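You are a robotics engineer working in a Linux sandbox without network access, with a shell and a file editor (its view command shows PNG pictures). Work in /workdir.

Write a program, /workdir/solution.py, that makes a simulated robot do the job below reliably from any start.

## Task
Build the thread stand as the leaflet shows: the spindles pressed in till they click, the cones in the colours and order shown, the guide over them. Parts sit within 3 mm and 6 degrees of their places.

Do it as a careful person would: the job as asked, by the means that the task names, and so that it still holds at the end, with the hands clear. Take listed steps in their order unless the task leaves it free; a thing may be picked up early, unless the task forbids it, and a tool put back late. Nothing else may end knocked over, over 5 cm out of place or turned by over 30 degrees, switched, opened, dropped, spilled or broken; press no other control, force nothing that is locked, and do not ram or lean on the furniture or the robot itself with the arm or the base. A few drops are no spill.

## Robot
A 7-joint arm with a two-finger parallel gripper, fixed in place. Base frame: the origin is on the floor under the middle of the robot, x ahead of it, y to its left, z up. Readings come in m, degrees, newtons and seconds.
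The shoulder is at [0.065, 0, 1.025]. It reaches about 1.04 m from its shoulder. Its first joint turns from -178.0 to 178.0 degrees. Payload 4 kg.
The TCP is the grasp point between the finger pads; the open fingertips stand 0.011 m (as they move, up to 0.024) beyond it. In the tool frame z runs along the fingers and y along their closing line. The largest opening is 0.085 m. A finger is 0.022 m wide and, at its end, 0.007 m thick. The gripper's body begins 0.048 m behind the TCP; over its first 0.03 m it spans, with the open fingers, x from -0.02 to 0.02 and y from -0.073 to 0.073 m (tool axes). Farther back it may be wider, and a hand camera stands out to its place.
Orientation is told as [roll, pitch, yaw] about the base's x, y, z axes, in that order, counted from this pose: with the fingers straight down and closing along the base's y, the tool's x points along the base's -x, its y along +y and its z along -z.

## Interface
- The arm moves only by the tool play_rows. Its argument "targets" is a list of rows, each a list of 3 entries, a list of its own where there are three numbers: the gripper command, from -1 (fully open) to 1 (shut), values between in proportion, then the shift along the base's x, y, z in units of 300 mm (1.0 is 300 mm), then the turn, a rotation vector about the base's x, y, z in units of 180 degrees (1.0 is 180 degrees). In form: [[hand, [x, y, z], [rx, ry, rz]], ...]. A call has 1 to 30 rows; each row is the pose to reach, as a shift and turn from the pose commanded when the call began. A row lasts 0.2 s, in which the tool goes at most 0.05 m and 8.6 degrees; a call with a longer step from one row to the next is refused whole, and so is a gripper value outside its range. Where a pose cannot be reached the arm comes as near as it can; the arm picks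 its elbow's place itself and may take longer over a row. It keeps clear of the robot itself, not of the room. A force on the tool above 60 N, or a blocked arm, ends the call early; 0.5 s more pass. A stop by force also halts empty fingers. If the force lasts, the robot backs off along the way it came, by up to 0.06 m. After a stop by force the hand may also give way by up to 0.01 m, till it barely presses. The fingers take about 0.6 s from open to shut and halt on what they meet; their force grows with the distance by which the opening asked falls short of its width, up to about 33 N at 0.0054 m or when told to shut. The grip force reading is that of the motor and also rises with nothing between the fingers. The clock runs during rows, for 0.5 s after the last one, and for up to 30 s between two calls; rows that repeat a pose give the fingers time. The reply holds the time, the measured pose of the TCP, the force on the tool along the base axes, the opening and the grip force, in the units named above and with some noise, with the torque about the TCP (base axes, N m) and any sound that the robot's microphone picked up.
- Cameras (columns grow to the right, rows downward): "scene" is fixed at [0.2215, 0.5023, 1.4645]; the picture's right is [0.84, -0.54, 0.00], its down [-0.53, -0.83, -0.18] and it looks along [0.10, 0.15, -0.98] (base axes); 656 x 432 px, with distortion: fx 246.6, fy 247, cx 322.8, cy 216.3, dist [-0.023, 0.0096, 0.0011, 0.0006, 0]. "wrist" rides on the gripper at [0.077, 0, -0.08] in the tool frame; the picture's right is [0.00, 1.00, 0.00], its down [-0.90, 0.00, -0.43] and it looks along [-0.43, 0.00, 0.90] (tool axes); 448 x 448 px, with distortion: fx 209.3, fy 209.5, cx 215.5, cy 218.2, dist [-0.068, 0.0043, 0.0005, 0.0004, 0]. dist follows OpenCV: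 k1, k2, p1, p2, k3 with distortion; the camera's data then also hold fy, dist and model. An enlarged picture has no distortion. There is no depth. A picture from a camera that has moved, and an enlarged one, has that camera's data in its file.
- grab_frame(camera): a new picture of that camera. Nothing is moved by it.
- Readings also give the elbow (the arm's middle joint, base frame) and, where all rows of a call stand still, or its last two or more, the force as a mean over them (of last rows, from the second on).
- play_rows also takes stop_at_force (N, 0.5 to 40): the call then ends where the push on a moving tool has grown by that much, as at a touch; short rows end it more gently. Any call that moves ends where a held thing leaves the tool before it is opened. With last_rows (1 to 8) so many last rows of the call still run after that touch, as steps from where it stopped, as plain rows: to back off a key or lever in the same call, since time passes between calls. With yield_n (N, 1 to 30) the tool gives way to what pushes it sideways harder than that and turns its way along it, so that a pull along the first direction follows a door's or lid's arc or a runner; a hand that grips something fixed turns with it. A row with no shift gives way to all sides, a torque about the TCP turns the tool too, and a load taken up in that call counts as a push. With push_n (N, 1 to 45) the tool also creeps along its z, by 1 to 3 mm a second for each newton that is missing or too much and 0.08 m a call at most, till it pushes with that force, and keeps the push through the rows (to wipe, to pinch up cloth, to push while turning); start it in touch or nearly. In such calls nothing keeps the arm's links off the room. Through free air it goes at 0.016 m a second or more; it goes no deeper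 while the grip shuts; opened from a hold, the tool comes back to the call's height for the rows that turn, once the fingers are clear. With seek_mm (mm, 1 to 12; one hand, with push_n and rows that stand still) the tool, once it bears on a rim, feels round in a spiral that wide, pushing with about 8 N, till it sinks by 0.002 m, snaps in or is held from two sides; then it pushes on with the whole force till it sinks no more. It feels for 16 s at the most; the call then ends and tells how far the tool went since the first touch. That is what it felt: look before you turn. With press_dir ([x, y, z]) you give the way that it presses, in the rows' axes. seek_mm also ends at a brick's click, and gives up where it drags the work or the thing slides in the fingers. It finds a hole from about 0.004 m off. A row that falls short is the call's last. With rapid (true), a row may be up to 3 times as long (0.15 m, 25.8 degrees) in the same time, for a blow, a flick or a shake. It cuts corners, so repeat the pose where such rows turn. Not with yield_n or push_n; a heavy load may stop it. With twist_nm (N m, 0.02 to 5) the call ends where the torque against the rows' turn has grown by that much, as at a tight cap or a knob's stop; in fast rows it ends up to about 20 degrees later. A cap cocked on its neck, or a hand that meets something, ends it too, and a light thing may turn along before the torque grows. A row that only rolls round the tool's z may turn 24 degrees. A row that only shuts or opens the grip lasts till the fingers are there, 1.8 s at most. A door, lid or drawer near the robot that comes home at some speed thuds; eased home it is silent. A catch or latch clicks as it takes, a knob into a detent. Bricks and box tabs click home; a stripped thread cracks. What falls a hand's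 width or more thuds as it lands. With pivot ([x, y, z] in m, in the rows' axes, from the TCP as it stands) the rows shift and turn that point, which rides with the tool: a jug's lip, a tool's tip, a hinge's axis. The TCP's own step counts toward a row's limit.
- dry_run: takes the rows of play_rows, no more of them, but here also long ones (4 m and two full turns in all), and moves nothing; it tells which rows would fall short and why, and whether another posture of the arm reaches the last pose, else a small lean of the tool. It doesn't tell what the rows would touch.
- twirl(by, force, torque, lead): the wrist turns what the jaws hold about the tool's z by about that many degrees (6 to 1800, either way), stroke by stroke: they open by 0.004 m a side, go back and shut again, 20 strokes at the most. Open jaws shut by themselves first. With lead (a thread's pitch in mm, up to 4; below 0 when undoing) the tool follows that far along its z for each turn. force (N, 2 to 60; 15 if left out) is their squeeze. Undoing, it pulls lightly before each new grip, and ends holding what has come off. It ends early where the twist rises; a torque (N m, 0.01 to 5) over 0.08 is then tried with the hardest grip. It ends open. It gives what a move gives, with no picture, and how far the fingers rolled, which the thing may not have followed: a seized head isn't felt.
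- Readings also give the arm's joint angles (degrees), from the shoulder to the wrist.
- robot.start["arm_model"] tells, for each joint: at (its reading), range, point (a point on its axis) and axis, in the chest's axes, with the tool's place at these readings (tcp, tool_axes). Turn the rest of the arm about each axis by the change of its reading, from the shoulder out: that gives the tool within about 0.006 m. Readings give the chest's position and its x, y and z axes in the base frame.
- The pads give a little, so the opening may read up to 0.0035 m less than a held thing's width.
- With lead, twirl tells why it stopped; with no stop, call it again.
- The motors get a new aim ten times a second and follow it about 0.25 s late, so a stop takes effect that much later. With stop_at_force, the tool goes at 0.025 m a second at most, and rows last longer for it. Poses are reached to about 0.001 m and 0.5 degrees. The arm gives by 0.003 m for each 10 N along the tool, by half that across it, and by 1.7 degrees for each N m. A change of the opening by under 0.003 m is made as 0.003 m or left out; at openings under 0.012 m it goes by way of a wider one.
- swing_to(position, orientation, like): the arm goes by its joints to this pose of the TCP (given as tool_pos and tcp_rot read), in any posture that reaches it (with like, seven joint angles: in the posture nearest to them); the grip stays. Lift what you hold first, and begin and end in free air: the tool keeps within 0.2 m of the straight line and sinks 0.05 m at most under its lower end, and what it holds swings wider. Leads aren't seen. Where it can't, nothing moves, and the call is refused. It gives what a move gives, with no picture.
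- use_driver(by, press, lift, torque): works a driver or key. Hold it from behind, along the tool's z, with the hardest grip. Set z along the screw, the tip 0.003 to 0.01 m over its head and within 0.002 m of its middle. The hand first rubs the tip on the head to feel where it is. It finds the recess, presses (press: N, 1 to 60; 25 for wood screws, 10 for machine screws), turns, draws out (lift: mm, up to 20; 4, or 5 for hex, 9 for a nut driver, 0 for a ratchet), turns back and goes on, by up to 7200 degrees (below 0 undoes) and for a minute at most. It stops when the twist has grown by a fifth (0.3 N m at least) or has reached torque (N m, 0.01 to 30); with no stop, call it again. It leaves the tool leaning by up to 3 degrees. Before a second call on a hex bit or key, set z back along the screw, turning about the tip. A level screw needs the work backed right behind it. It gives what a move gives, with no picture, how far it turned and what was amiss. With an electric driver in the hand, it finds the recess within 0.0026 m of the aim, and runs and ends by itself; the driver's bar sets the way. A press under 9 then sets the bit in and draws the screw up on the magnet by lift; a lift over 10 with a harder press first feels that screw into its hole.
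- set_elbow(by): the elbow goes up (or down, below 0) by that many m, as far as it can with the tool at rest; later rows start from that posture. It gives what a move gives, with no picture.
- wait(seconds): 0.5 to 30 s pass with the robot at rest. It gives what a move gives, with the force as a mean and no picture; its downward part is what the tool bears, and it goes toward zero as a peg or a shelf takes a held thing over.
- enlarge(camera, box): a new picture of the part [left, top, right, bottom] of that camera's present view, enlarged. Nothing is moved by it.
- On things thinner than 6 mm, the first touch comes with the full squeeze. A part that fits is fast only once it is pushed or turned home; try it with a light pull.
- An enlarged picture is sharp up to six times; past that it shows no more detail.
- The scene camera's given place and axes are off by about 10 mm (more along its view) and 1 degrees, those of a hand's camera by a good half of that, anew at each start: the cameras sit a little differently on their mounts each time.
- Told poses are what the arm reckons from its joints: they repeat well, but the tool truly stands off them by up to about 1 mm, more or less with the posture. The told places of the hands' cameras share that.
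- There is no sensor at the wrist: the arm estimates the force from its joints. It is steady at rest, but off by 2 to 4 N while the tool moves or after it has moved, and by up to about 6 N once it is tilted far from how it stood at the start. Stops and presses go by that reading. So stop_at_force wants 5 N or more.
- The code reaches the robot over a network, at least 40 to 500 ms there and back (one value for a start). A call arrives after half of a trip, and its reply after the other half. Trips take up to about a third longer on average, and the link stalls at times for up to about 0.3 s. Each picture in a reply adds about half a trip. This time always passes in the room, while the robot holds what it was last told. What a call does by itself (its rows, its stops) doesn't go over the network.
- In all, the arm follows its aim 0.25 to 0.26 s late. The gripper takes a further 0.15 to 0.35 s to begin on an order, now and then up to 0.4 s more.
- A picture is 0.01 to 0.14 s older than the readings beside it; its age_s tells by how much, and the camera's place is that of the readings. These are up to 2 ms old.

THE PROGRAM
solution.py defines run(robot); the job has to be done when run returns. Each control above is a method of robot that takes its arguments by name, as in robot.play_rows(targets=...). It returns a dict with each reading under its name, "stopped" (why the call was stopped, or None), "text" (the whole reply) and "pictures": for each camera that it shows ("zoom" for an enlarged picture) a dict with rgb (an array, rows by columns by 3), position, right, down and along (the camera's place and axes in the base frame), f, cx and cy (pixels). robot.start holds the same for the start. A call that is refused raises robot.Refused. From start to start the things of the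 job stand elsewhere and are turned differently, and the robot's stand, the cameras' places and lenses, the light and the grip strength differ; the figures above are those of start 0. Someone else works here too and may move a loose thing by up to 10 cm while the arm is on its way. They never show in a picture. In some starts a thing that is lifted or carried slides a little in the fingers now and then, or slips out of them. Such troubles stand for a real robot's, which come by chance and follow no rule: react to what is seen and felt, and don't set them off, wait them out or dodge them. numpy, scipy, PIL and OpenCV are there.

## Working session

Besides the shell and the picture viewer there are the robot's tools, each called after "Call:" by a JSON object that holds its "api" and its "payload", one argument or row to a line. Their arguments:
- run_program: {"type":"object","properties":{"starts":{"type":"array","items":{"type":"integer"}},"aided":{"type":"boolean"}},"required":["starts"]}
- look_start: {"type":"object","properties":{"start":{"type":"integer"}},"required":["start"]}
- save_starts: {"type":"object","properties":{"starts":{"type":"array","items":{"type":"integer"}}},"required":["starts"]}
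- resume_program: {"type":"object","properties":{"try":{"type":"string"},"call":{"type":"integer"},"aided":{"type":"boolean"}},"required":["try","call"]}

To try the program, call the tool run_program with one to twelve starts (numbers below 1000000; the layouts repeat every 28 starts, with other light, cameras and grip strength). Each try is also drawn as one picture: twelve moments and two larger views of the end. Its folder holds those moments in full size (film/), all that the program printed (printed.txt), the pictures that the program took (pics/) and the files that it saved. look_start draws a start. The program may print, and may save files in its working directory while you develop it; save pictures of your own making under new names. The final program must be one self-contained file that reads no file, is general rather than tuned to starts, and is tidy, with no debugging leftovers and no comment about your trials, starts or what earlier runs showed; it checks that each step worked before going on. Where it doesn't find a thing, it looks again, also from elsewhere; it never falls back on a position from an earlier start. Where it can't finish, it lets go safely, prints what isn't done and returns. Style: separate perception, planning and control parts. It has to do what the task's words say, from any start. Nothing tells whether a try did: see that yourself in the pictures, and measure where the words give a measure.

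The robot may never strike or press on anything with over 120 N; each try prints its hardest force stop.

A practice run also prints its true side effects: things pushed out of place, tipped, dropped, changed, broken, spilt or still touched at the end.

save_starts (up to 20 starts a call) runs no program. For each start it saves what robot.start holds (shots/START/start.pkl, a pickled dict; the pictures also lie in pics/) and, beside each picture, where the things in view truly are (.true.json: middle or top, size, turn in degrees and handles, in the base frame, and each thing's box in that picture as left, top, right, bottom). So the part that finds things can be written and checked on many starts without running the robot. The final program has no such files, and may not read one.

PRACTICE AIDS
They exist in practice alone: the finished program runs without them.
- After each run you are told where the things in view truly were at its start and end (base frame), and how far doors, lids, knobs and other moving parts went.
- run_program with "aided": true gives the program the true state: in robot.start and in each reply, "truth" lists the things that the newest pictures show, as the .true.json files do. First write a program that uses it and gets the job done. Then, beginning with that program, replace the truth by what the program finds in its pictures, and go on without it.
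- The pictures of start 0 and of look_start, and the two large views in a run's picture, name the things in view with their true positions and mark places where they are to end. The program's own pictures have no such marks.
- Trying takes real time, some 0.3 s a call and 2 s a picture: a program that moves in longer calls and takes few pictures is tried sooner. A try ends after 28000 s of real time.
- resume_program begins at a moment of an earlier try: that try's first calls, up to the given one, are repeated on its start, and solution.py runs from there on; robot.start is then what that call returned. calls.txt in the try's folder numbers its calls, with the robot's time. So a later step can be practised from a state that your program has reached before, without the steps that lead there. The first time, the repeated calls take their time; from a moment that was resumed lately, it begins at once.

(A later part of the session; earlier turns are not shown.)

```bash
cd /workdir && cat src/d_search.py
```

```text
from c_vision import *  # LINK


def find_base(view):
    """The base's pose from one picture, by its colour, its size and its edges; None if it doesn't show."""
    logs = np.log(cv2.GaussianBlur(view.rgb, (0, 0), 1) + 8)
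    red, green, blue = np.moveaxis(logs - np.median(logs - logs.mean(-1, keepdims=True), axis=(0, 1)), -1, 0)
    found = []
    for least in (0.12, 0.25):
        teal = (np.minimum(green, blue) - red > least) & (np.abs(blue - green) < 0.22)
        teal = cv2.morphologyEx(teal.astype(np.uint8), cv2.MORPH_OPEN, np.ones((3, 3)))
        blobs = sorted(cv2.findContours(teal, cv2.RETR_EXTERNAL, cv2.CHAIN_APPROX_NONE)[0], key=cv2.contourArea)
        for blob in blobs[-4:]:
            rim = view.on_level(blob[:, 0], view.eye[2] - 1) - view.eye
            middle, sides, angle = cv2.minAreaRect(rim[:, :2].astype(np.float32))
            if not 2.1 * min(sides) < max(sides) < 3.5 * min(sides):
                continue
            top = view.eye + np.r_[middle, -1] * 2 * BASE_PLATE.half[0] / max(sides)
            for yaw in angle + 90 * (sides[1] > sides[0]) + np.array([0, 180]):
                frame = pose(top - UP * BASE_TOP * MM, turn(UP * yaw * DEG))
                found.append(locate([view], BASE, Guess(frame, (6, 6, 15, 1, 1, 2), frame)))
    frame, borne = max(found, key=lambda entry: entry[1], default=(None, 0))
    return pose(frame[:3, 3], axes_from(UP, frame[:3, 0])) if borne > 0.55 else None


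# Colours against white paper: the logs of red over green, of blue over green and of the brightness.
PALETTE = [("wood", 0.17, -0.35, -0.4), ("wood", 0.25, -0.42, -0.9), ("table", -0.15, -0.07, -0.4),
           ("table", -0.17, -0.09, -0.9), ("teal", -0.36, 0.07, -0.35), ("black", 0.02, 0.0, -1.35),
           ("white", 0.02, -0.03, -0.15), ("red", 0.8, -0.1, -1.1), ("yellow", 0.2, -0.8, -0.7),
           ("green", -0.42, -0.36, -1.2), ("blue", -0.24, 0.38, -1.2)]


def colour_names(logs):
    """The palette's nearest name for each colour, given as logs of its share of white."""
    weights = np.array([1, 1, 0.27], np.float32)
    seen = np.stack([logs[..., 0] - logs[..., 1], logs[..., 2] - logs[..., 1], logs.mean(-1)], axis=-1) * weights
    misses = [((seen - np.float32(colour) * weights) ** 2).sum(-1) for _, *colour in PALETTE]
    return np.array([name for name, *_ in PALETTE])[np.argmin(misses, axis=0)]


def find_leaflet(views, base):
    """The pose of the leaflet that stands behind the base; None if it doesn't show."""
    expected = base @ pose(np.array([30, 100, -4]) * MM)
    frame, borne = locate(views, LEAFLET, Guess(expected, (50, 25, 0.5, 0.1, 0.1, 4), expected))
    return frame if borne > 0.6 else None


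def on_leaflet(leaflet, spots):
    return apply(leaflet @ LEAFLET_FACE, np.asarray(spots) * MM)


def paper_white(views, leaflet):
    """The logs of the colour of the leaflet's bare paper."""
    points = on_leaflet(leaflet, [(x, y, 0) for x in range(-200, 201, 10) for y in range(10, 291, 10)])
    logs = np.vstack([view.sample(view.logs, view.project(points[view.shows(points)])) for view in views])
    return np.median(logs[logs.mean(1) > np.median(logs.mean(1))], axis=0)


def read_cone_order(view, leaflet):
    """The cones' colours from left to right in the leaflet's picture of the stand; None if they aren't clear."""
    white = paper_white([view], leaflet)
    patches = np.array(PICTURED_CONES)[:, None] + [(x, y, 0) for x in range(-3, 4) for y in range(-6, 7, 2)]
    readings = []
    for offset in itertools.product(range(-6, 7, 2), (-4, 0, 4), (0,)):
        points = on_leaflet(leaflet, patches + offset)
        if view.shows(points).all():
            names = colour_names(view.sample(view.logs, view.project(points)) - white)
            shares = np.array([(names == colour).mean(1) for colour in CONE_COLOURS])
            readings.append((shares.max(0).min(), [CONE_COLOURS[i] for i in shares.argmax(0)]))
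    clear, order = max(readings, default=(0, []))
    return order if clear > 0.7 and len(set(order)) == len(HOLES) else None


@lru_cache(maxsize=None)
def rest_pattern(kind, tilt):
    """A part lying on the origin at a tilt: its pose, points inside it (the first near its middle), points beside it."""
    shape, axes = kind.shape, turn(EX * tilt * DEG)
    frame = pose(np.r_[-(axes @ shape.middle)[:2], -(shape.corners @ axes[2]).min()], axes)
    cloud = np.random.default_rng(0).uniform(shape.low - 14 * MM, shape.high + 14 * MM, (30000, 3))
    depth = shape.distance(cloud)
    inside = apply(frame, cloud[depth < -1.5 * MM][:200])
    anchor = inside[np.linalg.norm(inside - inside.mean(0), axis=1).argmin()]
    beside = apply(frame, cloud[(6 * MM < depth) & (depth < 14 * MM)][:400])
    back = inverse(frame)
    beside = beside[~shape.hides(apply(back, UP * 10), apply(back, beside - UP * 0.3), 5 * MM)]
    centred = -anchor * (1, 1, 0)
    return shifted(frame, centred), np.vstack([anchor, inside[:19]]) + centred, beside[:14] + centred


def settled(kind, frame):
    """A measured pose, made upright or flat where it is nearly so."""
    middle, axes = apply(frame, kind.shape.middle), frame[:3, :3]
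    faces = np.array([axes[:, 0], -axes[:, 0], axes[:, 1], -axes[:, 1]])
    top = faces[faces[:, 2].argmax()]
    if angle_between(axes[:, 2], UP) < 4 * DEG:
        axes = axes_from(UP, axes[:, 0])
    elif kind.turns == 0:
        axes = axes_from(axes[:, 2], np.cross(UP, axes[:, 2]))
    elif kind.turns == 4 and angle_between(top, UP) < 12 * DEG:
        axes = turn(axes[:, 2] * (np.cross(top, UP) @ axes[:, 2])) @ axes
    return pose(middle - axes @ kind.shape.middle, axes)


class Search:
    """Finds parts that rest on the table, by their colours and then by their edges in a few views."""
    PITCH = 6 * MM

    def __init__(self, views, world):
        self.views, self.world = views, world
        self.names = [colour_names(view.logs - view.camera.white) for view in views]
        xs, ys = np.meshgrid(*(np.arange(low, high, self.PITCH) for low, high in TABLE.corners[[0, -1], :2].T))
        self.grid = apply(world.table, np.stack([xs, ys, 0 * xs], axis=-1))
        self.grid[..., 2] = world.floor(self.grid) + 3 * MM

    def telling_pixels(self, view, colour):
        """Where a view shows the table, and nothing that is known and could be taken for a part of this colour."""
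        columns, rows = np.meshgrid(*(np.arange(3, size, 6) for size in view.size))
        points = view.on_level(np.stack([columns, rows], axis=-1), self.world.table[2, 3] + 2 * MM)
        shown = view.shows(points, self.world.things() + [(BASE, self.world.base)] * (colour == "teal"))
        if colour in ("white", "black", "steel"):
            shown &= TABLE.distance(apply(inverse(self.world.table), points - UP * 20 * MM)) < 0
        shown = cv2.erode(shown.reshape(rows.shape).astype(np.uint8), np.ones((2, 2)))
        return cv2.resize(shown, tuple(view.size), interpolation=cv2.INTER_NEAREST)

    def tints(self, colour):
        """For each view, how much its pixels look like the colour, and which of them count."""
        return [(cv2.GaussianBlur(np.float32(names == colour.replace("steel", "white")), (0, 0), 1),
                 self.telling_pixels(view, colour)) for view, names in zip(self.views, self.names)]

    def share(self, tints, points):
        """How much the views show a colour at sets of points (along the last axis but one)."""
        total, count = 0, 0.25 * points.shape[-2]
        for view, (tint, telling) in zip(self.views, tints):
            pixels = view.project(points)
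            shown = view.sample(telling, pixels) * view.frames(pixels)
            total, count = total + (view.sample(tint, pixels) * shown).sum(-1), count + shown.sum(-1)
        return total / count

    def likely_poses(self, kind, tints, tilt):
        """Poses at one tilt, apart from each other, that the colours speak for, with their scores, the best first."""
        frame, inside, beside = rest_pattern(kind, tilt)
        here = self.share(tints, (self.grid + inside[0])[..., None, :]).ravel()
        count = 60 if kind.turns else 1 if tilt % 180 == 0 else 8 if tilt < 45 else 36
        spots = self.grid.reshape(-1, 3)[np.argsort(-here)[:min(12000 // count, (here > 0.2).sum())]]
        frames = pose(spots[:, None], turn(np.arange(count)[:, None] * UP * 2 * np.pi / count)).reshape(-1, 4, 4)
        scores = self.share(tints, apply(frames, inside)) - 0.6 * self.share(tints, apply(frames, beside))
        frames, scores = frames[scores > 0.15] @ frame, scores[scores > 0.15]
        ends = apply(frames, kind.shape.middle + np.outer([-1, 1], UP * kind.shape.middle[2]))
        while scores.max(initial=0) > 0:
            best = scores.argmax()
            yield scores[best], frames[best]
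            scores = scores * (np.linalg.norm(ends - ends[best], axis=-1).max(1) > 28 * MM)

    def edge_score(self, shape, frame):
        seen = outlines(self.views, shape, frame, [(LEAFLET, self.world.leaflet)])
        near = [line.view.edge_near(line.pixels, line.across, 3 * MM / line.pixel_size) for line in seen]
        return np.concatenate(near).mean() if near else 0

    def is_free(self, kind, frame):
        return clearance(kind.shape.balls, frame, self.world.things()) > -6 * MM

    def guesses(self, kind, colour, count):
        """Where to look closer for so many parts of a kind and colour, each with its colour score."""
        tints = self.tints(colour)
        likely = [(score + self.edge_score(kind.shape, frame) + 0.1 * (tilt == kind.rests[0]), score, frame)
                  for tilt in kind.rests
                  for score, frame in itertools.islice(self.likely_poses(kind, tints, tilt), 4 + 2 * count)]
        for _, score, frame in sorted(likely, key=lambda entry: -entry[0])[:2 + 3 * count]:
            yield score, Guess(frame, (5, 5, 6, 6, 6, 5), apply(frame, kind.shape.middle))

    def accept(self, kind, colour, guesses):
        """Adds to the world the best of the guesses that the views bear out, as long as such parts are missing."""
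        found = [(score, *locate(self.views, kind.shape, guess, self.world.bodies()))
                 for score, guess in guesses if self.is_free(kind, guess.frame)]
        for _, frame, borne in sorted(found, key=lambda entry: -0.3 * entry[0] - entry[2]):
            shown = support(self.views, kind.shape, frame, self.world.things())[1]
            if (kind, colour) in self.world.missing() and borne > 0.45 and shown > 0.5 and self.is_free(kind, frame):
                self.world.parts.append(Part(kind, colour, settled(kind, frame)))

    def find_in_seats(self):
        """Finds missing parts that sit in their seats."""
        for seat in self.world.next_seats():
            part = Part(seat.kind, seat.colour, self.world.place_of(seat))
            if (seat.kind, seat.colour) in self.world.missing() and is_seated(self.views, self.world, part):
                self.world.parts.append(part)
                seat.part = part

    def find_missing(self):
        self.find_in_seats()
        if (SPINDLES, "steel") in self.world.missing():
            racked = self.world.base @ pose(np.array(RACK_HOLES) * MM)
            self.accept(SPINDLES, "steel", [(1, Guess(frame, (1, 1, 1, 1, 1, 0.1), frame)) for frame in racked])
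        for (kind, colour), count in Counter(self.world.missing()).items():
            self.accept(kind, colour, self.guesses(kind, colour, count))


def relocate(views, world, part):
    """Corrects the pose of a part at rest. Returns whether the views show it there or close by."""
    for spread in ((2.5, 2.5, 2, 2, 2, 3), (10, 10, 5, 8, 8, 10)):
        frame, borne = locate(views, part.kind.shape, Guess(part.pose, spread, part.middle), world.bodies(part))
        if borne > 0.5:
            frame = settled(part.kind, frame)
            part.pose = frame if part.kind.turns else pose(frame[:3, 3], axes_from(frame[:3, 2], part.pose[:3, 0]))
            return True
    return False


def vanished(view, world):
    """The loose parts that a view should show well and doesn't."""
    gone = []
    for part in world.loose():
        shape, covers = part.kind.shape, world.bodies(part)
        if view.pixel_size(part.middle) < 1.6 * MM and support([view], shape, part.pose, covers)[1] > 0.6:
            if locate([view], shape, Guess(part.pose, (3, 3, 2, 1, 1, 2), part.middle), covers)[1] < 0.3:
                gone.append(part)
    return gone


def is_seated(views, world, part):
    """Whether the views show a part at the pose that it is given, to within the play of what bears it."""
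    sway = 2 + 12 * (part.pose - world.base)[2, 3]
    guess = Guess(part.pose, (sway, sway, 2, 2, 2, 2), part.pose)
    frame, borne = locate(views, part.kind.shape, guess, world.bodies(part))
    off = step_of(inverse(part.pose) @ frame)
    if borne < 0.4 or np.hypot(*off[:2]) > 2.2 * sway * MM or abs(off[2]) > 4 * MM or np.linalg.norm(off[3:]) > 7 * DEG:
        return False
    if part.kind is MASTS:
        part.pose = frame
    return True


def locate_in_hand(views, shape, held):
    """The pose in the tool's frame of a held part, near the given one; None if it doesn't show.

    The hand's camera can hardly tell a shift along its line of sight, so it takes a part to have slid downward
    if anywhere, or else to have swung about the closing line.
    """
    tool = views[-1].tool
    views = [view.carried(tool) for view in views]
    pads = pose(tool[:3, 3], axes_from(UP, np.cross(tool[:3, 1], UP)))
    frame, borne = locate(views, shape, Guess(tool @ held, (1, 0.7, 7, 1, 2.5, 1), pads))
    if borne < 0.55:
        swung = locate(views, shape, Guess(tool @ held, (6, 2, 10, 3, 20, 3), pads))
        frame, borne = swung if swung[1] > borne + 0.1 else (frame, borne)
    if np.abs(step_of(inverse(pads) @ frame @ inverse(tool @ held) @ pads)[:3]).max() < 3.5 * MM:
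        firm = locate(views, shape, Guess(tool @ held, (1.5, 0.7, 0.4, 1, 2.5, 1), pads))
        frame, borne = firm if firm[1] > borne - 0.05 else (frame, borne)
    return inverse(tool) @ frame if borne > 0.45 else None


def track_base(views, world, spread, without=None):
    """Corrects the pose of the base and of what it carries. Returns whether the views show it."""
    frame, borne = locate(views, BASE, Guess(world.base, spread, world.base), world.things(without))
    if borne > 0.45:
        world.move_base(frame)
    return borne > 0.45


def locate_mouth(views, world, seat, held_part):
    """Corrects the pose of whatever bears a seat, from close views of its mouth. Returns whether they show it."""
    if seat.carrier is None:
        return track_base(views, world, (1.5, 1.5, 1.5, 0.05, 0.05, 0.2), held_part)
    carrier = seat.carrier.part
    lean = 1.5 if carrier.kind is MASTS else 0.4
    guess = Guess(carrier.pose, (1.5, 1.5, 1.5, lean, lean, 2), carrier.pose)
    frame, borne = locate(views, carrier.kind.shape, guess, world.bodies(held_part, carrier))
    if borne > 0.4:
        carrier.pose = frame
    return borne > 0.4
```

```bash
cd /workdir && cat src/e_planning.py
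```

```text
from d_search import *  # LINK

# ======================================================================================================
# Planning
# ======================================================================================================

DOWNWARD = np.diag([1.0, -1.0, -1.0])    # tool axes with the fingers down and the camera toward +x
ROW_SHIFT, ROW_TURN = 46 * MM, 8 * DEG   # longest step of a row
HOVER = 70 * MM                          # how far the hand stands back along its fingers to look at a part
LIFT = 45 * MM                           # straight rise after taking a part, and height of arrival over its place
GAP = 12 * MM                            # room kept in transit
CRUISE = 125 * MM                        # least height over the board in transit: above any loose part
OPEN_TO_LEAVE = 13                       # opening beyond a part's width, mm
# Ways to come at a part: opening beyond its width and offset along the closing line (mm), and a demerit.
CENTRED = ((20, 0, 0), (13, 0, 0.6), (7, 0, 1.1))
OFF_CENTRE = ((25, 9, 1.0), (25, -9, 1.0))
POLE = np.array([-0.072, 0.15])          # the upright on the robot's stand, which the elbow has to keep away from


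class Kinematics:
    """The arm's joints, after the model that the robot gives."""

    def __init__(self, start):
        model = start["arm_model"]
        chest = pose(start["chest position"], np.transpose(start["chest axes"]))
        self.zero, self.limits = np.radians(model["at"]), np.radians(model["range"])
        self.limits[3, 0] += 10 * DEG
        self.points, self.axes = apply(chest, model["point"]), unit(np.array(model["axis"]) @ chest[:3, :3].T)
        self.tool = chest @ pose(model["tcp"], np.transpose(model["tool_axes"]))
        self.shoulder = self.points[1]
        self.upper, self.fore, self.hand = np.linalg.norm(
            np.diff([*self.points[1::2], self.tool[:3, 3]], axis=0), axis=1)

    def forward(self, joints):
        """The tool's pose, and a point and the direction of each joint's axis."""
        turns = turn(self.axes * (joints - self.zero)[:, None])
        steps = pose(self.points - (turns @ self.points[..., None])[..., 0], turns)
        links = np.array(list(itertools.accumulate(steps, np.matmul)))
        points, axes = (links[:, :3, :3] @ np.stack([self.points, self.axes])[..., None])[..., 0]
        return links[-1] @ self.tool, points + links[:, :3, 3], axes

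    def toward(self, joints, target):
        """The least change of the joints that brings the tool to a nearby target, to first order."""
        tool, points, axes = self.forward(joints)
        rates = np.c_[np.cross(axes, tool[:3, 3] - points), 0.3 * axes].T
        error = np.r_[target[:3, 3] - tool[:3, 3], 0.3 * turn_between(tool, target)]
        return rates.T @ np.linalg.solve(rates @ rates.T + 1e-5 * np.eye(6), error)

    def follow(self, joints, tools):
        """The joints along closely spaced tool poses; None if they come near a limit or have to swerve."""
        path, least = [], np.minimum(self.freedom(joints) - 0.1, 1)
        for tool in tools:
            step = self.toward(joints, tool)
            joints = joints + step
            joints = joints + self.toward(joints, tool)
            if (self.freedom(joints) < least).any() or np.abs(step).max() > 28 * DEG:
                return None
            path.append(joints)

    def freedom(self, joints):
        """How far each joint is from its limits and the upper arm from the pole; 1 is just enough."""
        upper_arm = np.linspace(self.shoulder, self.forward(joints)[1][3], 6)
        from_pole = np.linalg.norm(upper_arm[:, :2] - POLE, axis=1).min()
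        from_limits = np.minimum(joints - self.limits[:, 0], self.limits[:, 1] - joints)
        return np.r_[from_limits / (6 * DEG), (from_pole - 115 * MM) / (22 * MM)]

    def posture(self, tool):
        """Joints for a tool pose with the elbow high and swung away from the pole."""
        way = tool[:3, 3] - self.shoulder
        joints = np.r_[np.arctan2(way[1], way[0]) - 40 * DEG, np.radians([24, -52, 90, 20, 60, 0])]
        path = self.follow(joints, self.sweep([self.forward(joints)[0], tool]))
        return None if path is None else path[-1]

    def links(self, joints):
        """Balls (x, y, z, radius) along the forearm and the upper arm's lower end."""
        points = self.forward(joints)[1]
        return np.c_[points[3] + (points[5] - points[3]) * np.linspace(0, 1, 6)[:, None], np.full(6, 60 * MM)]

    def bearing(self, tools):
        """Tool poses as place, lean of the fingers from straight down (x, y), and the camera's heading, unwrapped
        such that a blend of two bearings never rolls the camera past the robot, where the last joint ends."""
        way = tools[..., :3, 2]
        lean = unit(np.cross(-UP, way)) * angle_between(-UP, way)[..., None]
        front = (turn(-lean) @ tools[..., :3, :1])[..., 0]
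        out = tools[..., :3, 3] - self.shoulder
        outward = np.arctan2(out[..., 1], out[..., 0])
        roll = (np.arctan2(front[..., 1], front[..., 0]) - outward + np.pi) % (2 * np.pi) - np.pi
        return np.concatenate([tools[..., :3, 3], lean[..., :2], (outward + roll)[..., None]], axis=-1), roll

    def sweep(self, stops, eased=False, pace=1.0):
        """Tool poses, a row apart, through the given ones (the first left out); eased ones start and end gently."""
        poses = []
        for a, b in itertools.pairwise(self.bearing(np.array(stops))[0]):
            rows = max(np.linalg.norm((b - a)[:3]) / (ROW_SHIFT * pace), np.linalg.norm((b - a)[3:]) / ROW_TURN)
            count = int(np.ceil(1.5 * rows + 0.6 if eased else rows + 1e-6))
            shares = np.arange(1, count + 1)[:, None] / count
            mix = a + (b - a) * (shares ** 2 * (3 - 2 * shares) if eased else shares)
            poses.append(pose(mix[:, :3], turn(mix[:, 3:] * (1, 1, 0)) @ turn(mix[:, 3:] * UP) @ DOWNWARD))
        return np.concatenate(poses)

    def strain(self, tools):
        """How awkward tool poses are for the arm: about 0 at ease, 1 and more near its limits, infinite beyond."""
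        ray = tools[..., :3, 3] - self.hand * tools[..., :3, 2] - self.shoulder
        reach = np.linalg.norm(ray, axis=-1)
        dip = np.arccos(np.clip((self.fore ** 2 + reach ** 2 - self.upper ** 2) / (2 * self.fore * reach), -1, 1))
        forearm = (turn(unit(np.cross(UP, ray)) * dip[..., None]) @ ray[..., None])[..., 0]
        bend, roll = angle_between(forearm, tools[..., :3, 2]), np.abs(self.bearing(tools)[1])
        full = self.upper + self.fore
        shares = np.stack([(reach - 0.88 * full) / (0.105 * full), (0.40 - reach) / 0.12, (bend / DEG - 80) / 30,
                           (0.30 - np.hypot(ray[..., 0], ray[..., 1])) / 0.14, (roll / DEG - 60) / 108])
        cost = 1.5 * (np.maximum(shares, 0) ** 2).sum(0) + np.maximum(1 - bend / (25 * DEG), 0) + 0.1 * roll
        return np.where(shares.max(0) < 1, cost, np.inf)


@dataclass
class Load:
    """What moves with the tool: the hand at an opening (mm), and perhaps a part at a pose in the tool's frame."""
    width: float
    part: Part = None
    held: np.ndarray = None

    @property
    def balls(self):
        balls = hand_shape(int(round(self.width))).balls
        if self.part is None:
            return balls
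        carried = self.part.kind.shape.balls
        return np.vstack([balls, np.c_[apply(self.held, carried[:, :3]), carried[:, 3]]])


@dataclass
class Grip:
    """A way to hold a part: the tool's pose in the part's frame, the part's width there (mm), and a demerit."""
    tool: np.ndarray
    width: float
    cost: float = 0.0


@lru_cache(maxsize=None)
def grips_for(kind):
    """All grips in which nothing but the pads touches the part, the best first."""
    grips = []
    tilts = kind.tilt + np.r_[-210:-20:12, -18:19:6, 28:140:10]
    for (height, width, demerit), tilt, bite in itertools.product(kind.holds, tilts * DEG, kind.bites):
        sine, cosine = max(abs(np.sin(tilt)), 1e-6), abs(np.cos(tilt))
        overlap = min(12, (bite - 11 * cosine) / sine)
        if abs(tilt) > 155 * DEG or bite < 8 * sine * cosine or overlap < -9 or (overlap == 12 and bite < 12):
            continue
        axes = turn(-EY * tilt) @ DOWNWARD
        cost = abs(tilt / DEG - kind.tilt) / 25 + (tilt < -10 * DEG) + demerit + 3 * (bite < max(kind.bites))
        for side in (90, 270) if kind.turns == 1 else (90,):
            tool = turn_about_z(side * DEG) @ raised(pose(UP * height * MM, axes), (overlap - fingertip(width)) * MM)
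            if clearance(hand_shape(width + 4).balls, tool, [(kind.shape, np.eye(4))]) > 0.4 * MM:
                grips.append(Grip(tool, width, cost))
    return sorted(grips, key=lambda grip: grip.cost)


def likenesses(kind, either_end=False):
    """The turns in its own frame after which a part looks the same."""
    count = kind.turns or 24
    turns = turn_about_z(np.arange(count) * 2 * np.pi / count)
    if either_end and kind.reversible:
        return np.concatenate([turns, pose(2 * kind.shape.middle, turn(EX * np.pi)) @ turns])
    return turns


@dataclass
class Transfer:
    """A way to bring a part to a seat: the grip, the opening to come with (mm), and the tool poses at both ends."""
    part: Part
    seat: Seat
    grip: Grip
    opening: float
    take: np.ndarray
    leave: np.ndarray
    cost: float

    @property
    def load(self):
        return Load(self.grip.width, self.part, inverse(self.grip.tool))


class Planner:
    """Chooses grips, viewpoints and ways for the arm among the known things."""

    def __init__(self, kinematics, world):
        self.arm, self.world = kinematics, world
        column, pole = Shape(lathe([(0, 130), (1085, 130)])), Shape(lathe([(0, 25), (2000, 25)]))
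        self.robot_body = [(column, np.eye(4)), (pole, pose([*POLE, 0]))]

    def obstacles(self, *without):
        return self.world.bodies(*without) + self.world.unknown() + self.robot_body

    def hub(self):
        """A tool pose high over the table, and the arm's best posture there."""
        out = unit((apply(self.world.base, BOARD.centre) - self.arm.shoulder) * (1, 1, 0))
        place = (self.arm.shoulder + 0.48 * out) * (1, 1, 0) + UP * (self.world.base[2, 3] + 360 * MM)
        tool = pose(place, axes_from(-UP, out))
        return tool, self.arm.posture(tool)

    def route(self, joints, start, goal, load):
        """A free way from one tool pose to another, as its stops and the joints at its end; None if there is none."""
        bodies, balls = self.obstacles(load.part), load.balls
        at_ends = min(clearance(balls, np.array([start, goal]), bodies).min() - 1.5 * MM, GAP)
        far = np.linalg.norm((goal - start)[:2, 3]) > 80 * MM
        for stops in self.detours(start, goal):
            sweeps = [self.arm.sweep(pair, pace=0.35) for pair in itertools.pairwise(stops)]
            level = np.concatenate(sweeps[1:-1] or sweeps)
            if far and (apply(level, balls[:, :3])[..., 2] - balls[:, 3]).min() < self.world.base[2, 3] + CRUISE:
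                continue
            if (clearance(balls, level, bodies).min() < (GAP if far else at_ends)
                    or clearance(balls, np.concatenate([sweeps[0], sweeps[-1]]), bodies).min() < at_ends):
                continue
            path = self.follow(joints, stops)
            if path is not None:
                return stops[1:], path[-1]
        return None

    def detours(self, start, goal):
        """Ways to try: straight, then up, across and down at growing heights, with or without a bend."""
        yield [start, goal]
        middle = self.arm.sweep([start, goal], pace=0.2)
        middle = middle[len(middle) // 2]
        toward_front = self.world.base[:3, 1] * -70 * MM
        outward = unit((middle[:3, 3] - self.arm.shoulder) * (1, 1, 0)) * 110 * MM
        for rise, bend in sorted(itertools.product(np.r_[0:120:20, 120:330:40] * MM, range(4)),
                                 key=lambda way: way[0] + 70 * MM * (way[1] > 0)):
            level = max(start[2, 3], goal[2, 3]) + rise
            over = [shifted(tool, UP * (level - tool[2, 3])) for tool in (start, middle, goal)]
            via = [shifted(over[1], (toward_front, outward, -outward)[bend - 1])] if bend else []
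            stops = [start, over[0], *via, over[2], goal]
            if np.isfinite(self.arm.strain(np.array(stops[1:-1]))).all() or rise == 0:
                yield stops

    def follow(self, joints, stops):
        """The joints along straight moves through the stops, if the arm gets there with its links clear."""
        path = self.arm.follow(joints, self.arm.sweep(stops))
        if path is None:
            return None
        links = np.vstack([self.arm.links(joints) for joints in path[::-2]])
        return path if clearance(links, np.eye(4), self.world.bodies() + self.world.unknown()) > GAP else None

    def viewpoints(self, aim, eye, roll, mount):
        """Tool poses, best first, from which the camera looks at a point from about the given place.

        roll: wished heading of the camera's side of the hand, counted from the way out from the robot.
        mount: the camera's pose in the tool's frame.
        """
        swerves = np.array(list(itertools.product(np.r_[-36:37:12] * DEG, repeat=2)))
        swerves, spins, scales = (np.array(a) for a in zip(*itertools.product(
            swerves, np.arange(18) * 20 * DEG, (1.0, 0.85, 1.15))))
        axes = axes_from(aim - eye, EX) @ turn(np.c_[swerves, 0 * spins]) @ turn(spins[:, None] * UP)
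        places = aim - axes[..., 2] * np.linalg.norm(aim - eye) * scales[:, None]
        tools = pose(places, axes @ turn(EX * -13 * DEG)) @ inverse(mount)
        cost = (self.arm.strain(tools) + (swerves ** 2).sum(1) / (18 * DEG) ** 2 + 5 * np.abs(scales - 1)
                + ((self.arm.bearing(tools)[1] - roll) / (40 * DEG)) ** 2)
        tools = tools[np.argsort(cost)[:min(200, np.isfinite(cost).sum())]]
        if not len(tools):
            return tools
        return tools[clearance(Load(85).balls, tools, self.obstacles()) > 1.5 * GAP]

    def sights(self, load, leave, seat, view_from):
        """Two tool poses, apart from each other and near the seat's mouth, that show it beside the held part."""
        mouth = self.world.mouth_of(seat) + heading(np.arange(8) * np.pi / 4) * 8 * MM
        back = unit((mouth.mean(0) - view_from(leave).eye) * (1, 1, 0))
        axes = np.array([np.cross(UP, back), back, UP]) * MM
        chosen = []
        for side in (1, -1):
            offsets = np.array(list(itertools.product(side * np.r_[20, 10, 0, 32], np.r_[0:61:12], (14, 28, 42))))
            tools = shifted(leave, UP * seat.entry + offsets @ axes)
            room = clearance(load.balls, tools, self.obstacles(load.part))
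            cost = np.abs(offsets - (20 * side, 0, 0)) @ (1.5, 1, 0.7) + 1e3 * (room < 8 * MM)
            cost += 1e3 * np.isinf(self.arm.strain(tools))
            for k, tool in enumerate(tools):
                covers = [(load.part.kind.shape, tool @ load.held)]
                cost[k] += 150 * (1 - view_from(tool).shows(mouth, covers).mean())
            chosen.append(tools[cost.argmin()] if cost.min() < 1e3 else shifted(leave, UP * (seat.entry + GAP)))
        return chosen

    def stances(self, tools, width, opening, lift, part):
        """A demerit for each tool pose at which to take or leave a part (infinite: impossible).

        The hand has to come and go along its fingers at the opening, and to rise by `lift` while it holds.
        """
        backed = np.stack([raised(tools, -back) for back in np.linspace(0, HOVER, 4)], axis=1)
        lifted = np.stack([shifted(tools, UP * lift * share) for share in (0, 0.15, 0.5, 1)], axis=1)
        cost = np.max([self.arm.strain(poses) for poses in (tools, backed[:, -1], lifted[:, -1])], axis=0)
        for bodies, wanted, weight in ((self.world.fixtures(), 4 * MM, 0.6),
                                       (self.world.things(part) + self.robot_body, 12 * MM, 5.0)):
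            for hand, poses in ((Load(width + opening), backed), (Load(width), lifted)):
                left = np.flatnonzero(np.isfinite(cost))
                if len(left):
                    room = clearance(hand.balls, poses[left], bodies, wanted).min(1)
                    cost[left] += np.where(room > 0.25 * wanted, weight * (1 - room / wanted) ** 2, np.inf)
        return cost

    def takings(self, grip, part):
        """The best ways to take a part by a grip, as (demerit, tool pose, opening).

        A lying part may be taken off centre: the closing fingers then push it clear of its neighbours.
        """
        centred = part.pose @ likenesses(part.kind, either_end=True) @ grip.tool
        openings, offsets, demerits = np.transpose(CENTRED + OFF_CENTRE * bool(abs(part.pose[2, 2]) < 0.3))
        tools = centred @ pose(np.outer(offsets, EY) * MM)[:, None]
        costs = demerits[:, None] + [self.stances(poses, grip.width, opening, LIFT, part)
                                     for poses, opening in zip(tools, openings)]
        best = costs.argmin(0)
        return [(costs[best[k], k], tools[best[k], k], openings[best[k]])
                for k in np.argsort(costs.min(0))[:4] if np.isfinite(costs[best[k], k])]

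    def leavings(self, grip, part, seat):
        """The best ways to leave a part, held by a grip, in a seat, as (demerit, tool pose)."""
        tools = self.world.place_of(seat) @ likenesses(part.kind) @ grip.tool
        costs = self.stances(tools, grip.width, OPEN_TO_LEAVE, seat.entry + LIFT, part)
        return [(costs[k], tools[k]) for k in np.argsort(costs)[:6] if np.isfinite(costs[k])]

    def pressings(self, part):
        """Tool poses, the best first, at which the shut fingertips stand on the top of an upright part."""
        top = pose(UP * part.kind.shape.high[2])
        tips = [raised(top @ pose(axes=turn(-EY * tilt * DEG) @ DOWNWARD), -fingertip(0) * MM) for tilt in (0, 7, 14)]
        tools = part.pose @ likenesses(part.kind) @ np.array(tips)[:, None]
        costs = [self.stances(poses, 0, 0, 0, part) + k for k, poses in enumerate(tools)]
        return tools.reshape(-1, 4, 4)[np.argsort(np.ravel(costs))[:np.isfinite(costs).sum()]]

    def swing(self, start, goal):
        return np.linalg.norm(np.diff(self.arm.bearing(np.array([start, goal]))[0][:, 3:], axis=0))

    def transfers(self, parts, seats, slack=0.8):
        """Ways to bring any of the parts, which are of one kind, to a seat for its colour, the best first."""
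        found = []
        for grip in grips_for(seats[0].kind):
            if len(found) > 30 and grip.cost > min(way.cost for way in found) + slack:
                break
            leavings = {}
            for part in parts:
                for (take_cost, take, opening), seat in itertools.product(self.takings(grip, part), seats):
                    if not seat.takes(part):
                        continue
                    if seat not in leavings:
                        leavings[seat] = self.leavings(grip, part, seat)[:3]
                    found += [Transfer(part, seat, grip, opening, take, leave,
                                       grip.cost + take_cost + leave_cost + 0.15 * self.swing(take, leave))
                              for leave_cost, leave in leavings[seat]]
        return sorted(found, key=lambda way: way.cost)

    def parkings(self, part):
        """Free, level places on the board for a part, in each way that it can rest, as seats."""
        xs, ys = np.meshgrid(*(np.arange(low + 30 * MM, high, 25 * MM) for low, high in BOARD.corners[[0, -1], :2].T))
        spots = apply(self.world.base, np.c_[xs.ravel(), ys.ravel(), 0 * xs.ravel()])
        bodies = self.world.things(part) + [(FITTINGS, self.world.base), (BASE, self.world.base)]
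        shape, places = part.kind.shape, []
        for tilt in part.kind.parks:
            for yaw in np.arange(8 if tilt % 180 or part.kind.turns else 1) * 45 * DEG:
                frames = pose(spots) @ turn_about_z(yaw) @ rest_pattern(part.kind, tilt)[0]
                corners = apply(inverse(self.world.base) @ frames, shape.corners) - BOARD.centre
                inland = (BOARD.half - np.abs(corners))[..., :2].min((1, 2))
                room = np.minimum(clearance(shape.balls, frames, bodies, 80 * MM), 2 * inland + 10 * MM)
                for _ in range(2 if tilt % 180 else 5):
                    if room.max() > 12 * MM:
                        places.append(frames[room.argmax()])
                        room[np.linalg.norm(spots - spots[room.argmax()], axis=1) < 90 * MM] = 0
        return [Seat(part.kind, part.colour, inverse(self.world.base) @ place, entry=GAP) for place in places]

    def preparations(self, part, seats):
        """Ways to park a part, or a neighbour in its way, after which it is easier to seat; demerits count both."""
        wanted = [other for other in self.world.loose() if self.world.wants(other)]
        bodies = [(part.kind.shape, part.pose)]
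        ways = []
        for mover in (other for other in wanted if clearance(other.kind.shape.balls, other.pose, bodies) < 25 * MM):
            onward, resting = {}, mover.pose
            for way in self.transfers([mover], self.parkings(mover), slack=2.0):
                if way.seat not in onward and len(onward) < 14:
                    mover.pose = self.world.place_of(way.seat)
                    onward[way.seat] = min((then.cost for then in self.transfers([part], seats)), default=np.inf)
                    mover.pose = resting
                way.cost += onward.get(way.seat, np.inf)
                ways += [way] if np.isfinite(way.cost) else []
        return ways

    def options(self, parts, seats):
        """What to do next for the seats: direct transfers, and preparations where those are awkward; the best first."""
        ways = self.transfers(parts, seats)
        easy = [way for way in ways if way.cost < 7]
        yield from easy[:25]
        yield from sorted(ways[len(easy):] + self.preparations(parts[0], seats), key=lambda way: way.cost)[:60]

    def rehearse(self, joints, tool, way):
        """Whether the arm, from these joints, can carry out the whole of a transfer."""
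        hover, lifted = raised(way.take, -HOVER), shifted(way.take, UP * LIFT)
        coming = self.route(joints, tool, hover, Load(way.grip.width + way.opening))
        taking = coming and self.follow(coming[1], [hover, way.take, lifted])
        return taking is not None and self.delivers(taking[-1], lifted, way.leave, way.seat, way.load)

    def delivers(self, joints, tool, leave, seat, load):
        above = shifted(leave, UP * (seat.entry + LIFT))
        going = self.route(joints, tool, above, load)
        return going is not None and self.follow(going[1], [above, leave, raised(leave, -HOVER)]) is not None

    def delivery(self, joints, tool, load, seats):
        """The best seat for the held part that the arm can serve, and the tool's pose there; None if there is none."""
        grip = Grip(inverse(load.held), load.width)
        ways = [(cost + 1.5 * self.swing(tool, leave), seat, leave)
                for seat in seats for cost, leave in self.leavings(grip, load.part, seat)]
        for _, seat, leave in sorted(ways, key=lambda way: way[0])[:12]:
            if self.delivers(joints, tool, leave, seat, load):
                return seat, leave
        return None

    def aligned(self, tool, load, seat):
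        """The tool pose, turned least from the given one, at which the held part sits in a seat."""
        place, now = self.world.place_of(seat), tool @ load.held
        if seat.kind.turns:
            frames = place @ likenesses(seat.kind)
            return frames[np.linalg.norm(turn_between(now, frames), axis=1).argmin()] @ inverse(load.held)
        return pose(place[:3, 3], axes_from(place[:3, 2], now[:3, 0])) @ inverse(load.held)
```

```bash
cd /workdir && cut -c1-170 runs/016_start1/notes.txt | grep -v "track_base\|locate_in_hand" | head -150
```

```text
   3 repose [ 37.  29. -46.  63.  21.  96. -15.]
   7   find_leaflet leaflet 0.96 d[-29.8 -17.0 0.7 0.0 0.0 -0.0]
  14   find_leaflet leaflet 0.93 d[-30.0 -18.1 0.3 -0.0 -0.1 -0.0]
  14 survey base [392.4 534.5 750.8 -0.0 0.0 -45.0] mount [3.2 -0.1 -2.5 -0.1 0.5 0.0] order ['white', 'red', 'yellow', 'blue'] stes[314.1 27.0 -0.4 0.0 0.0 -0.0] stes[18
  14 plan steel spindle c0.1 o20 take[316.8 24.2 109.4 -62.4 -150.7 -9.9] leave[-108.3 -17.7 114.9 -62.4 -150.7 -9.9] 
  17   relocate spindle 0.75 d[0.0 0.6 0.3 1.1 0.2 -0.0]
  20 take width 8.0
  23 measure_load 0.8 w8.0
  27 measure_load 0.1 w8.0
  29 lower off [0.2 0.6 2.2 0.1 0.0 -0.2] F [0.1 0.7 1.6]  stopped in row 8: th
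  30   heard snap F [0.0, 0.5, 1.7]
  30 insert off [0.2 0.3 1.2 -0.0 0.0 -0.3] F [0.  0.5 1.7] CLICK
  32   is_seated spindle 0.67 d[-0.4 0.1 0.4 -0.0 0.2 -0.0]
  32 deliver done
  32 plan steel spindle c0.2 o20 take[273.1 25.0 110.8 -62.4 -150.7 -9.9] leave[-35.1 -18.3 114.9 -82.0 -142.0 -13.0] 
  35   relocate spindle 0.70 d[0.0 0.3 0.1 1.1 0.2 0.0]
  35   vanished cone holder 0.42 d[1.9 -0.1 0.1 0.0 0.1 -0.0]
  38 take width 8.0
  41 measure_load 0.8 w8.0
  45 measure_load 0.2 w8.0
  47   heard snap F [0.4, -0.8, -0.2]
  47 lower off [0.5 0.5 0.6 -0.1 0.2 -0.2] F [ 0.4 -0.8 -0.2] CLICK stopped in row 8: th
  47 insert off [0.5 0.5 0.6 -0.1 0.2 -0.2] F [ 0.4 -0.8 -0.2] CLICK
  49   is_seated spindle 0.71 d[-0.6 -0.1 -0.2 -0.2 0.3 0.0]
  49 deliver done
  49 plan steel spindle c0.2 o20 take[230.5 24.0 110.8 -62.4 -150.7 -9.8] leave[38.9 -18.3 114.9 -82.0 -142.0 -13.0] 
  52   relocate spindle 0.71 d[0.2 0.7 -0.2 0.8 0.2 0.0]
  52   vanished spindle 0.49 d[-0.2 -0.7 -0.0 0.1 -0.1 0.0]
  55 take width 8.0
  58 measure_load 0.8 w8.0
  62 measure_load 0.1 w8.0
  64 lower off [-0.1 0.3 2.3 -0.0 0.1 -0.2] F [0.4 0.5 1.6]  stopped in row 8: th
  65   heard snap F [0.6, 0.6, 1.4]
  65 insert off [0.2 0.8 1.3 -0.0 0.1 -0.2] F [0.6 0.6 1.4] CLICK
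  67   is_seated spindle 0.71 d[-0.8 -0.4 0.1 -0.2 0.3 -0.0]
  67 deliver done
  67 plan steel spindle c0.0 o20 take[184.4 22.6 110.8 -117.5 -117.7 -18.6] leave[111.0 -18.9 114.9 -117.6 -117.6 -18.6] 
  70   relocate spindle 0.77 d[0.2 0.1 -0.2 0.0 0.1 -0.0]
  73 take width 8.0
  76 measure_load 1.1 w8.0
  80 measure_load 0.1 w8.0
  82   heard snap F [1.1, -0.6, 0.1]
  82 lower off [0.3 0.7 0.9 0.0 -0.0 0.1] F [ 1.1 -0.6  0.1] CLICK stopped in row 8: th
  82 insert off [0.3 0.7 0.9 0.0 -0.0 0.1] F [ 1.1 -0.6  0.1] CLICK
  84   is_seated spindle 0.78 d[-0.0 0.2 0.0 0.1 -0.1 0.0]
  84 deliver done
  84 plan black cone holder c0.5 o20 take[216.4 -71.9 31.2 -56.7 -136.4 -17.3] leave[115.5 -19.6 49.5 -56.5 -136.4 -17.2] 
  87   relocate cone holder 0.87 d[0.4 -0.5 0.2 0.1 -0.0 -0.0]
  90 take width 33.2
  93 measure_load 0.2 w33.2
  97 measure_load 0.1 w33.2
  97   locate_mouth spindle 0.84 d[0.7 0.0 0.4 0.0 0.0 -0.0]
  99 lower off [0.4 0.7 -0.2 -0.0 0.1 0.1] F [-0.2 -0.2  0.3]  stopped in row 12: t
  99 insert off [0.4 0.7 -0.2 -0.0 0.1 0.1] F [-0.2 -0.2  0.3] 
 101   is_seated cone holder 0.87 d[-0.4 0.6 -0.5 0.2 0.1 -0.0]
 101 deliver done
 101 plan black cone holder c0.6 o20 take[346.1 -50.8 34.7 -149.1 -57.4 -56.2] leave[-115.6 -19.6 49.5 -148.6 -61.6 -45.4] 
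 104   relocate cone holder 0.48 d[0.1 -1.0 0.7 1.9 2.4 0.1]
 104   relocate cone holder 0.83 d[3.2 -3.9 -4.7 13.5 14.0 4.7]
 104 take SETBACK a part isn't where it was
 104 plan black cone holder c0.7 o20 take[353.7 -48.2 31.8 -171.5 -14.6 -32.3] leave[-115.6 -19.6 49.5 -148.6 -61.6 -45.4] 
 107   relocate cone holder 0.79 d[0.8 0.1 -2.9 -0.0 0.6 0.2]
 110 take width 31.9
 113 measure_load 0.5 w31.9
 117 measure_load 0.2 w31.9
 117   locate_mouth spindle 0.91 d[-0.3 0.0 -0.2 0.2 0.0 -0.0]
 119 lower off [0.1 0.9 0.3 0.1 0.0 0.0] F [1.  0.2 0.2]  stopped in row 12: t
 119 insert off [0.1 0.9 0.3 0.1 0.0 0.0] F [1.  0.2 0.2] 
 121   is_seated cone holder 0.89 d[0.2 -0.4 -0.2 0.3 -0.0 -0.0]
 121 deliver done
 121 plan black cone holder c1.5 o20 take[325.1 -197.0 33.4 -61.4 -134.6 -18.7] leave[-37.0 -21.5 49.5 -107.9 -107.9 -32.9] 
 124   relocate cone holder 0.91 d[0.5 -1.3 -1.6 0.0 -0.1 -0.0]
 127 take width 33.6
 130 measure_load 0.5 w33.6
 134 measure_load 0.2 w33.6
 134   locate_mouth spindle 0.88 d[0.2 0.4 0.4 0.0 0.1 0.0]
 136 lower off [0.2 0.6 -0.3 -0.1 0.2 -0.2] F [1.9 0.1 1.2]  stopped in row 12: t
 136 insert off [0.2 0.6 -0.3 -0.1 0.2 -0.2] F [1.9 0.1 1.2] 
 138   is_seated cone holder 0.84 d[-0.3 -0.1 -0.5 0.2 0.1 0.0]
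 138 deliver done
 140 repose [ 35.  29. -46.  64.  20.  94. -15.]
 140 plan black cone holder c1.7 o20 take[204.4 -169.6 30.4 -163.2 -21.4 -59.3] leave[35.0 -22.2 48.8 -118.9 -91.2 -43.2] 
 144   relocate cone holder 0.88 d[-0.6 0.0 0.6 0.1 -0.1 0.0]
 147 take width 33.6
 150 measure_load 0.4 w33.2
 154 measure_load 0.3 w33.2
 154   locate_mouth spindle 0.92 d[0.2 -0.3 0.2 -0.0 0.0 -0.0]
 156 lower off [0.3 1.0 -0.2 0.2 -0.1 -0.0] F [0.5 0.5 0.7]  stopped in row 12: t
 156 insert off [0.3 1.0 -0.2 0.2 -0.1 -0.0] F [0.5 0.5 0.7] 
 158   is_seated cone holder 0.78 d[0.2 -0.4 -0.1 -0.1 0.1 -0.0]
 158 deliver done
 158 plan white cone c0.0 o20 take[-318.6 -147.6 92.1 -80.4 -140.7 -14.1] leave[-109.5 -18.4 111.7 -81.1 -140.4 -14.2] 
 160   relocate cone 0.95 d[-0.1 0.1 -2.0 0.4 -0.1 0.0]
 163 take width 39.9
 165 measure_load 0.6 w39.9
 167 lower off [-0.6 -0.4 1.1 0.4 -0.2 0.2] F [ 1.2 -0.1  2. ]  stopped in row 12: t
 167 insert off [-0.6 -0.4 1.1 0.4 -0.2 0.2] F [ 1.2 -0.1  2. ] 
 169   is_seated cone 0.94 d[0.2 0.1 -1.1 0.4 0.3 -0.0]
 169 deliver done
 169 plan red cone c0.1 o20 take[-209.2 23.6 88.8 -90.7 -135.1 -15.9] leave[-34.8 -17.8 112.4 -81.1 -140.4 -14.2] 
 171   relocate cone 0.89 d[0.2 -0.5 0.5 0.4 -0.2 -0.0]
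 174 take width 39.7
 176 measure_load 0.8 w39.7
 178 lower off [0.4 0.6 -0.3 -0.1 0.1 -0.0] F [ 0.3 -1.6  0.7]  stopped in row 12: t
 178 insert off [0.4 0.6 -0.3 -0.1 0.1 -0.0] F [ 0.3 -1.6  0.7] 
 180   is_seated cone 0.97 d[0.4 0.2 -0.7 0.1 0.2 0.0]
 180 deliver done
 180 plan blue cone c0.1 o20 take[-208.6 -71.2 89.3 -87.1 -137.2 -15.3] leave[113.5 -18.1 112.3 -81.1 -140.4 -14.3] 
 182   relocate cone 0.96 d[0.1 -0.3 0.2 0.3 -0.1 0.0]
 185 take width 39.9
 187 measure_load 0.6 w39.9
 189 lower off [-0.1 0.1 -0.0 -0.1 -0.0 0.1] F [ 1.  -3.5  1.3]  stopped in row 12: t
 189 insert off [-0.1 0.1 -0.0 -0.1 -0.0 0.1] F [ 1.  -3.5  1.3] 
 191   is_seated cone 0.93 d[-0.8 2.4 0.1 1.5 1.1 0.0]
 191 deliver done
 191 plan yellow cone c0.1 o20 take[-208.6 -150.3 90.3 -55.5 -151.1 -9.7] leave[40.3 -17.1 112.1 -41.6 -155.1 -7.3] 
 193   relocate cone 0.95 d[-0.1 0.5 -0.4 0.3 0.0 0.0]
 196 take width 40.7
 198 measure_load 0.6 w40.7
 200 lower off [0.4 -0.2 1.0 0.1 0.0 -0.2] F [ 1.3 -1.   1.4]  stopped in row 12: t
 200 insert off [0.4 -0.2 1.0 0.1 0.0 -0.2] F [ 1.3 -1.   1.4] 
 202   is_seated cone 0.97 d[0.4 0.2 0.7 0.0 0.2 -0.0]
 202 deliver done
 202 plan white mast c4.8 o25 take[40.2 -100.9 32.8 175.4 -0.2 -40.2] leave[0.0 22.1 178.0 -88.0 -88.0 -55.0] 
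 205   relocate mast 0.74 d[0.2 -0.2 0.2 1.4 -1.5 -0.0]
 208 take width 12.0
 212 measure_load 1.1 w12.0
 216 measure_load 0.9 w12.0
 218 lower off [0.4 0.3 -0.7 0.0 0.1 -0.0] F [-0.2  0.   1.1]  stopped in row 8: th
 218 insert off [0.4 0.3 -0.7 0.0 0.1 -0.0] F [-0.2  0.   1.1] 
 220   is_seated mast 0.76 d[0.1 0.9 0.4 0.7 -0.0 -0.7]
 220 deliver done
 220 plan teal guide c2.7 o20 take[-0.1 -145.3 35.5 -116.4 -116.4 -20.5] leave[0.1 32.0 268.0 -117.2 -115.8 -20.6] 
 223   relocate guide 0.89 d[-0.7 -0.9 -0.8 -1.2 1.2 0.1]
 226 take width 20.4
 229 measure_load 1.7 w20.4
 233 measure_load 3.6 w20.4
 233   locate_mouth mast 0.79 d[0.2 -1.2 0.4 -0.7 0.0 0.9]
 235 lower off [-1.0 0.1 5.1 -0.0 0.0 0.1] F [ 0.5 -0.4  2.7]  stopped in row 8: th
 237 insert SETBACK the teal guide didn't go home
 237 deliver SETBACK the teal guide didn't go home
 241 measure_load 3.7 w20.4
 245 measure_load 3.8 w20.4
 245   locate_mouth mast 0.81 d[0.2 -0.8 -0.7 -0.2 -0.1 -0.1]
 247 lower off [-0.2 0.7 -1.1 -0.0 -0.2 0.1] F [1.5 0.3 1.1]  stopped in row 8: th
 247 insert off [-0.2 0.7 -1.1 -0.0 -0.2 0.1] F [1.5 0.3 1.1] 
 249   is_seated guide 0.80 d[-0.4 -5.6 -0.9 1.9 1.0 0.2]
 249 deliver done
 253   is_seated cone 0.76 d[0.5 -2.1 0.1 -1.0 -0.2 0.0]
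 253   is_seated cone 0.84 d[1.1 -0.9 -0.2 0.4 -0.4 0.0]
```

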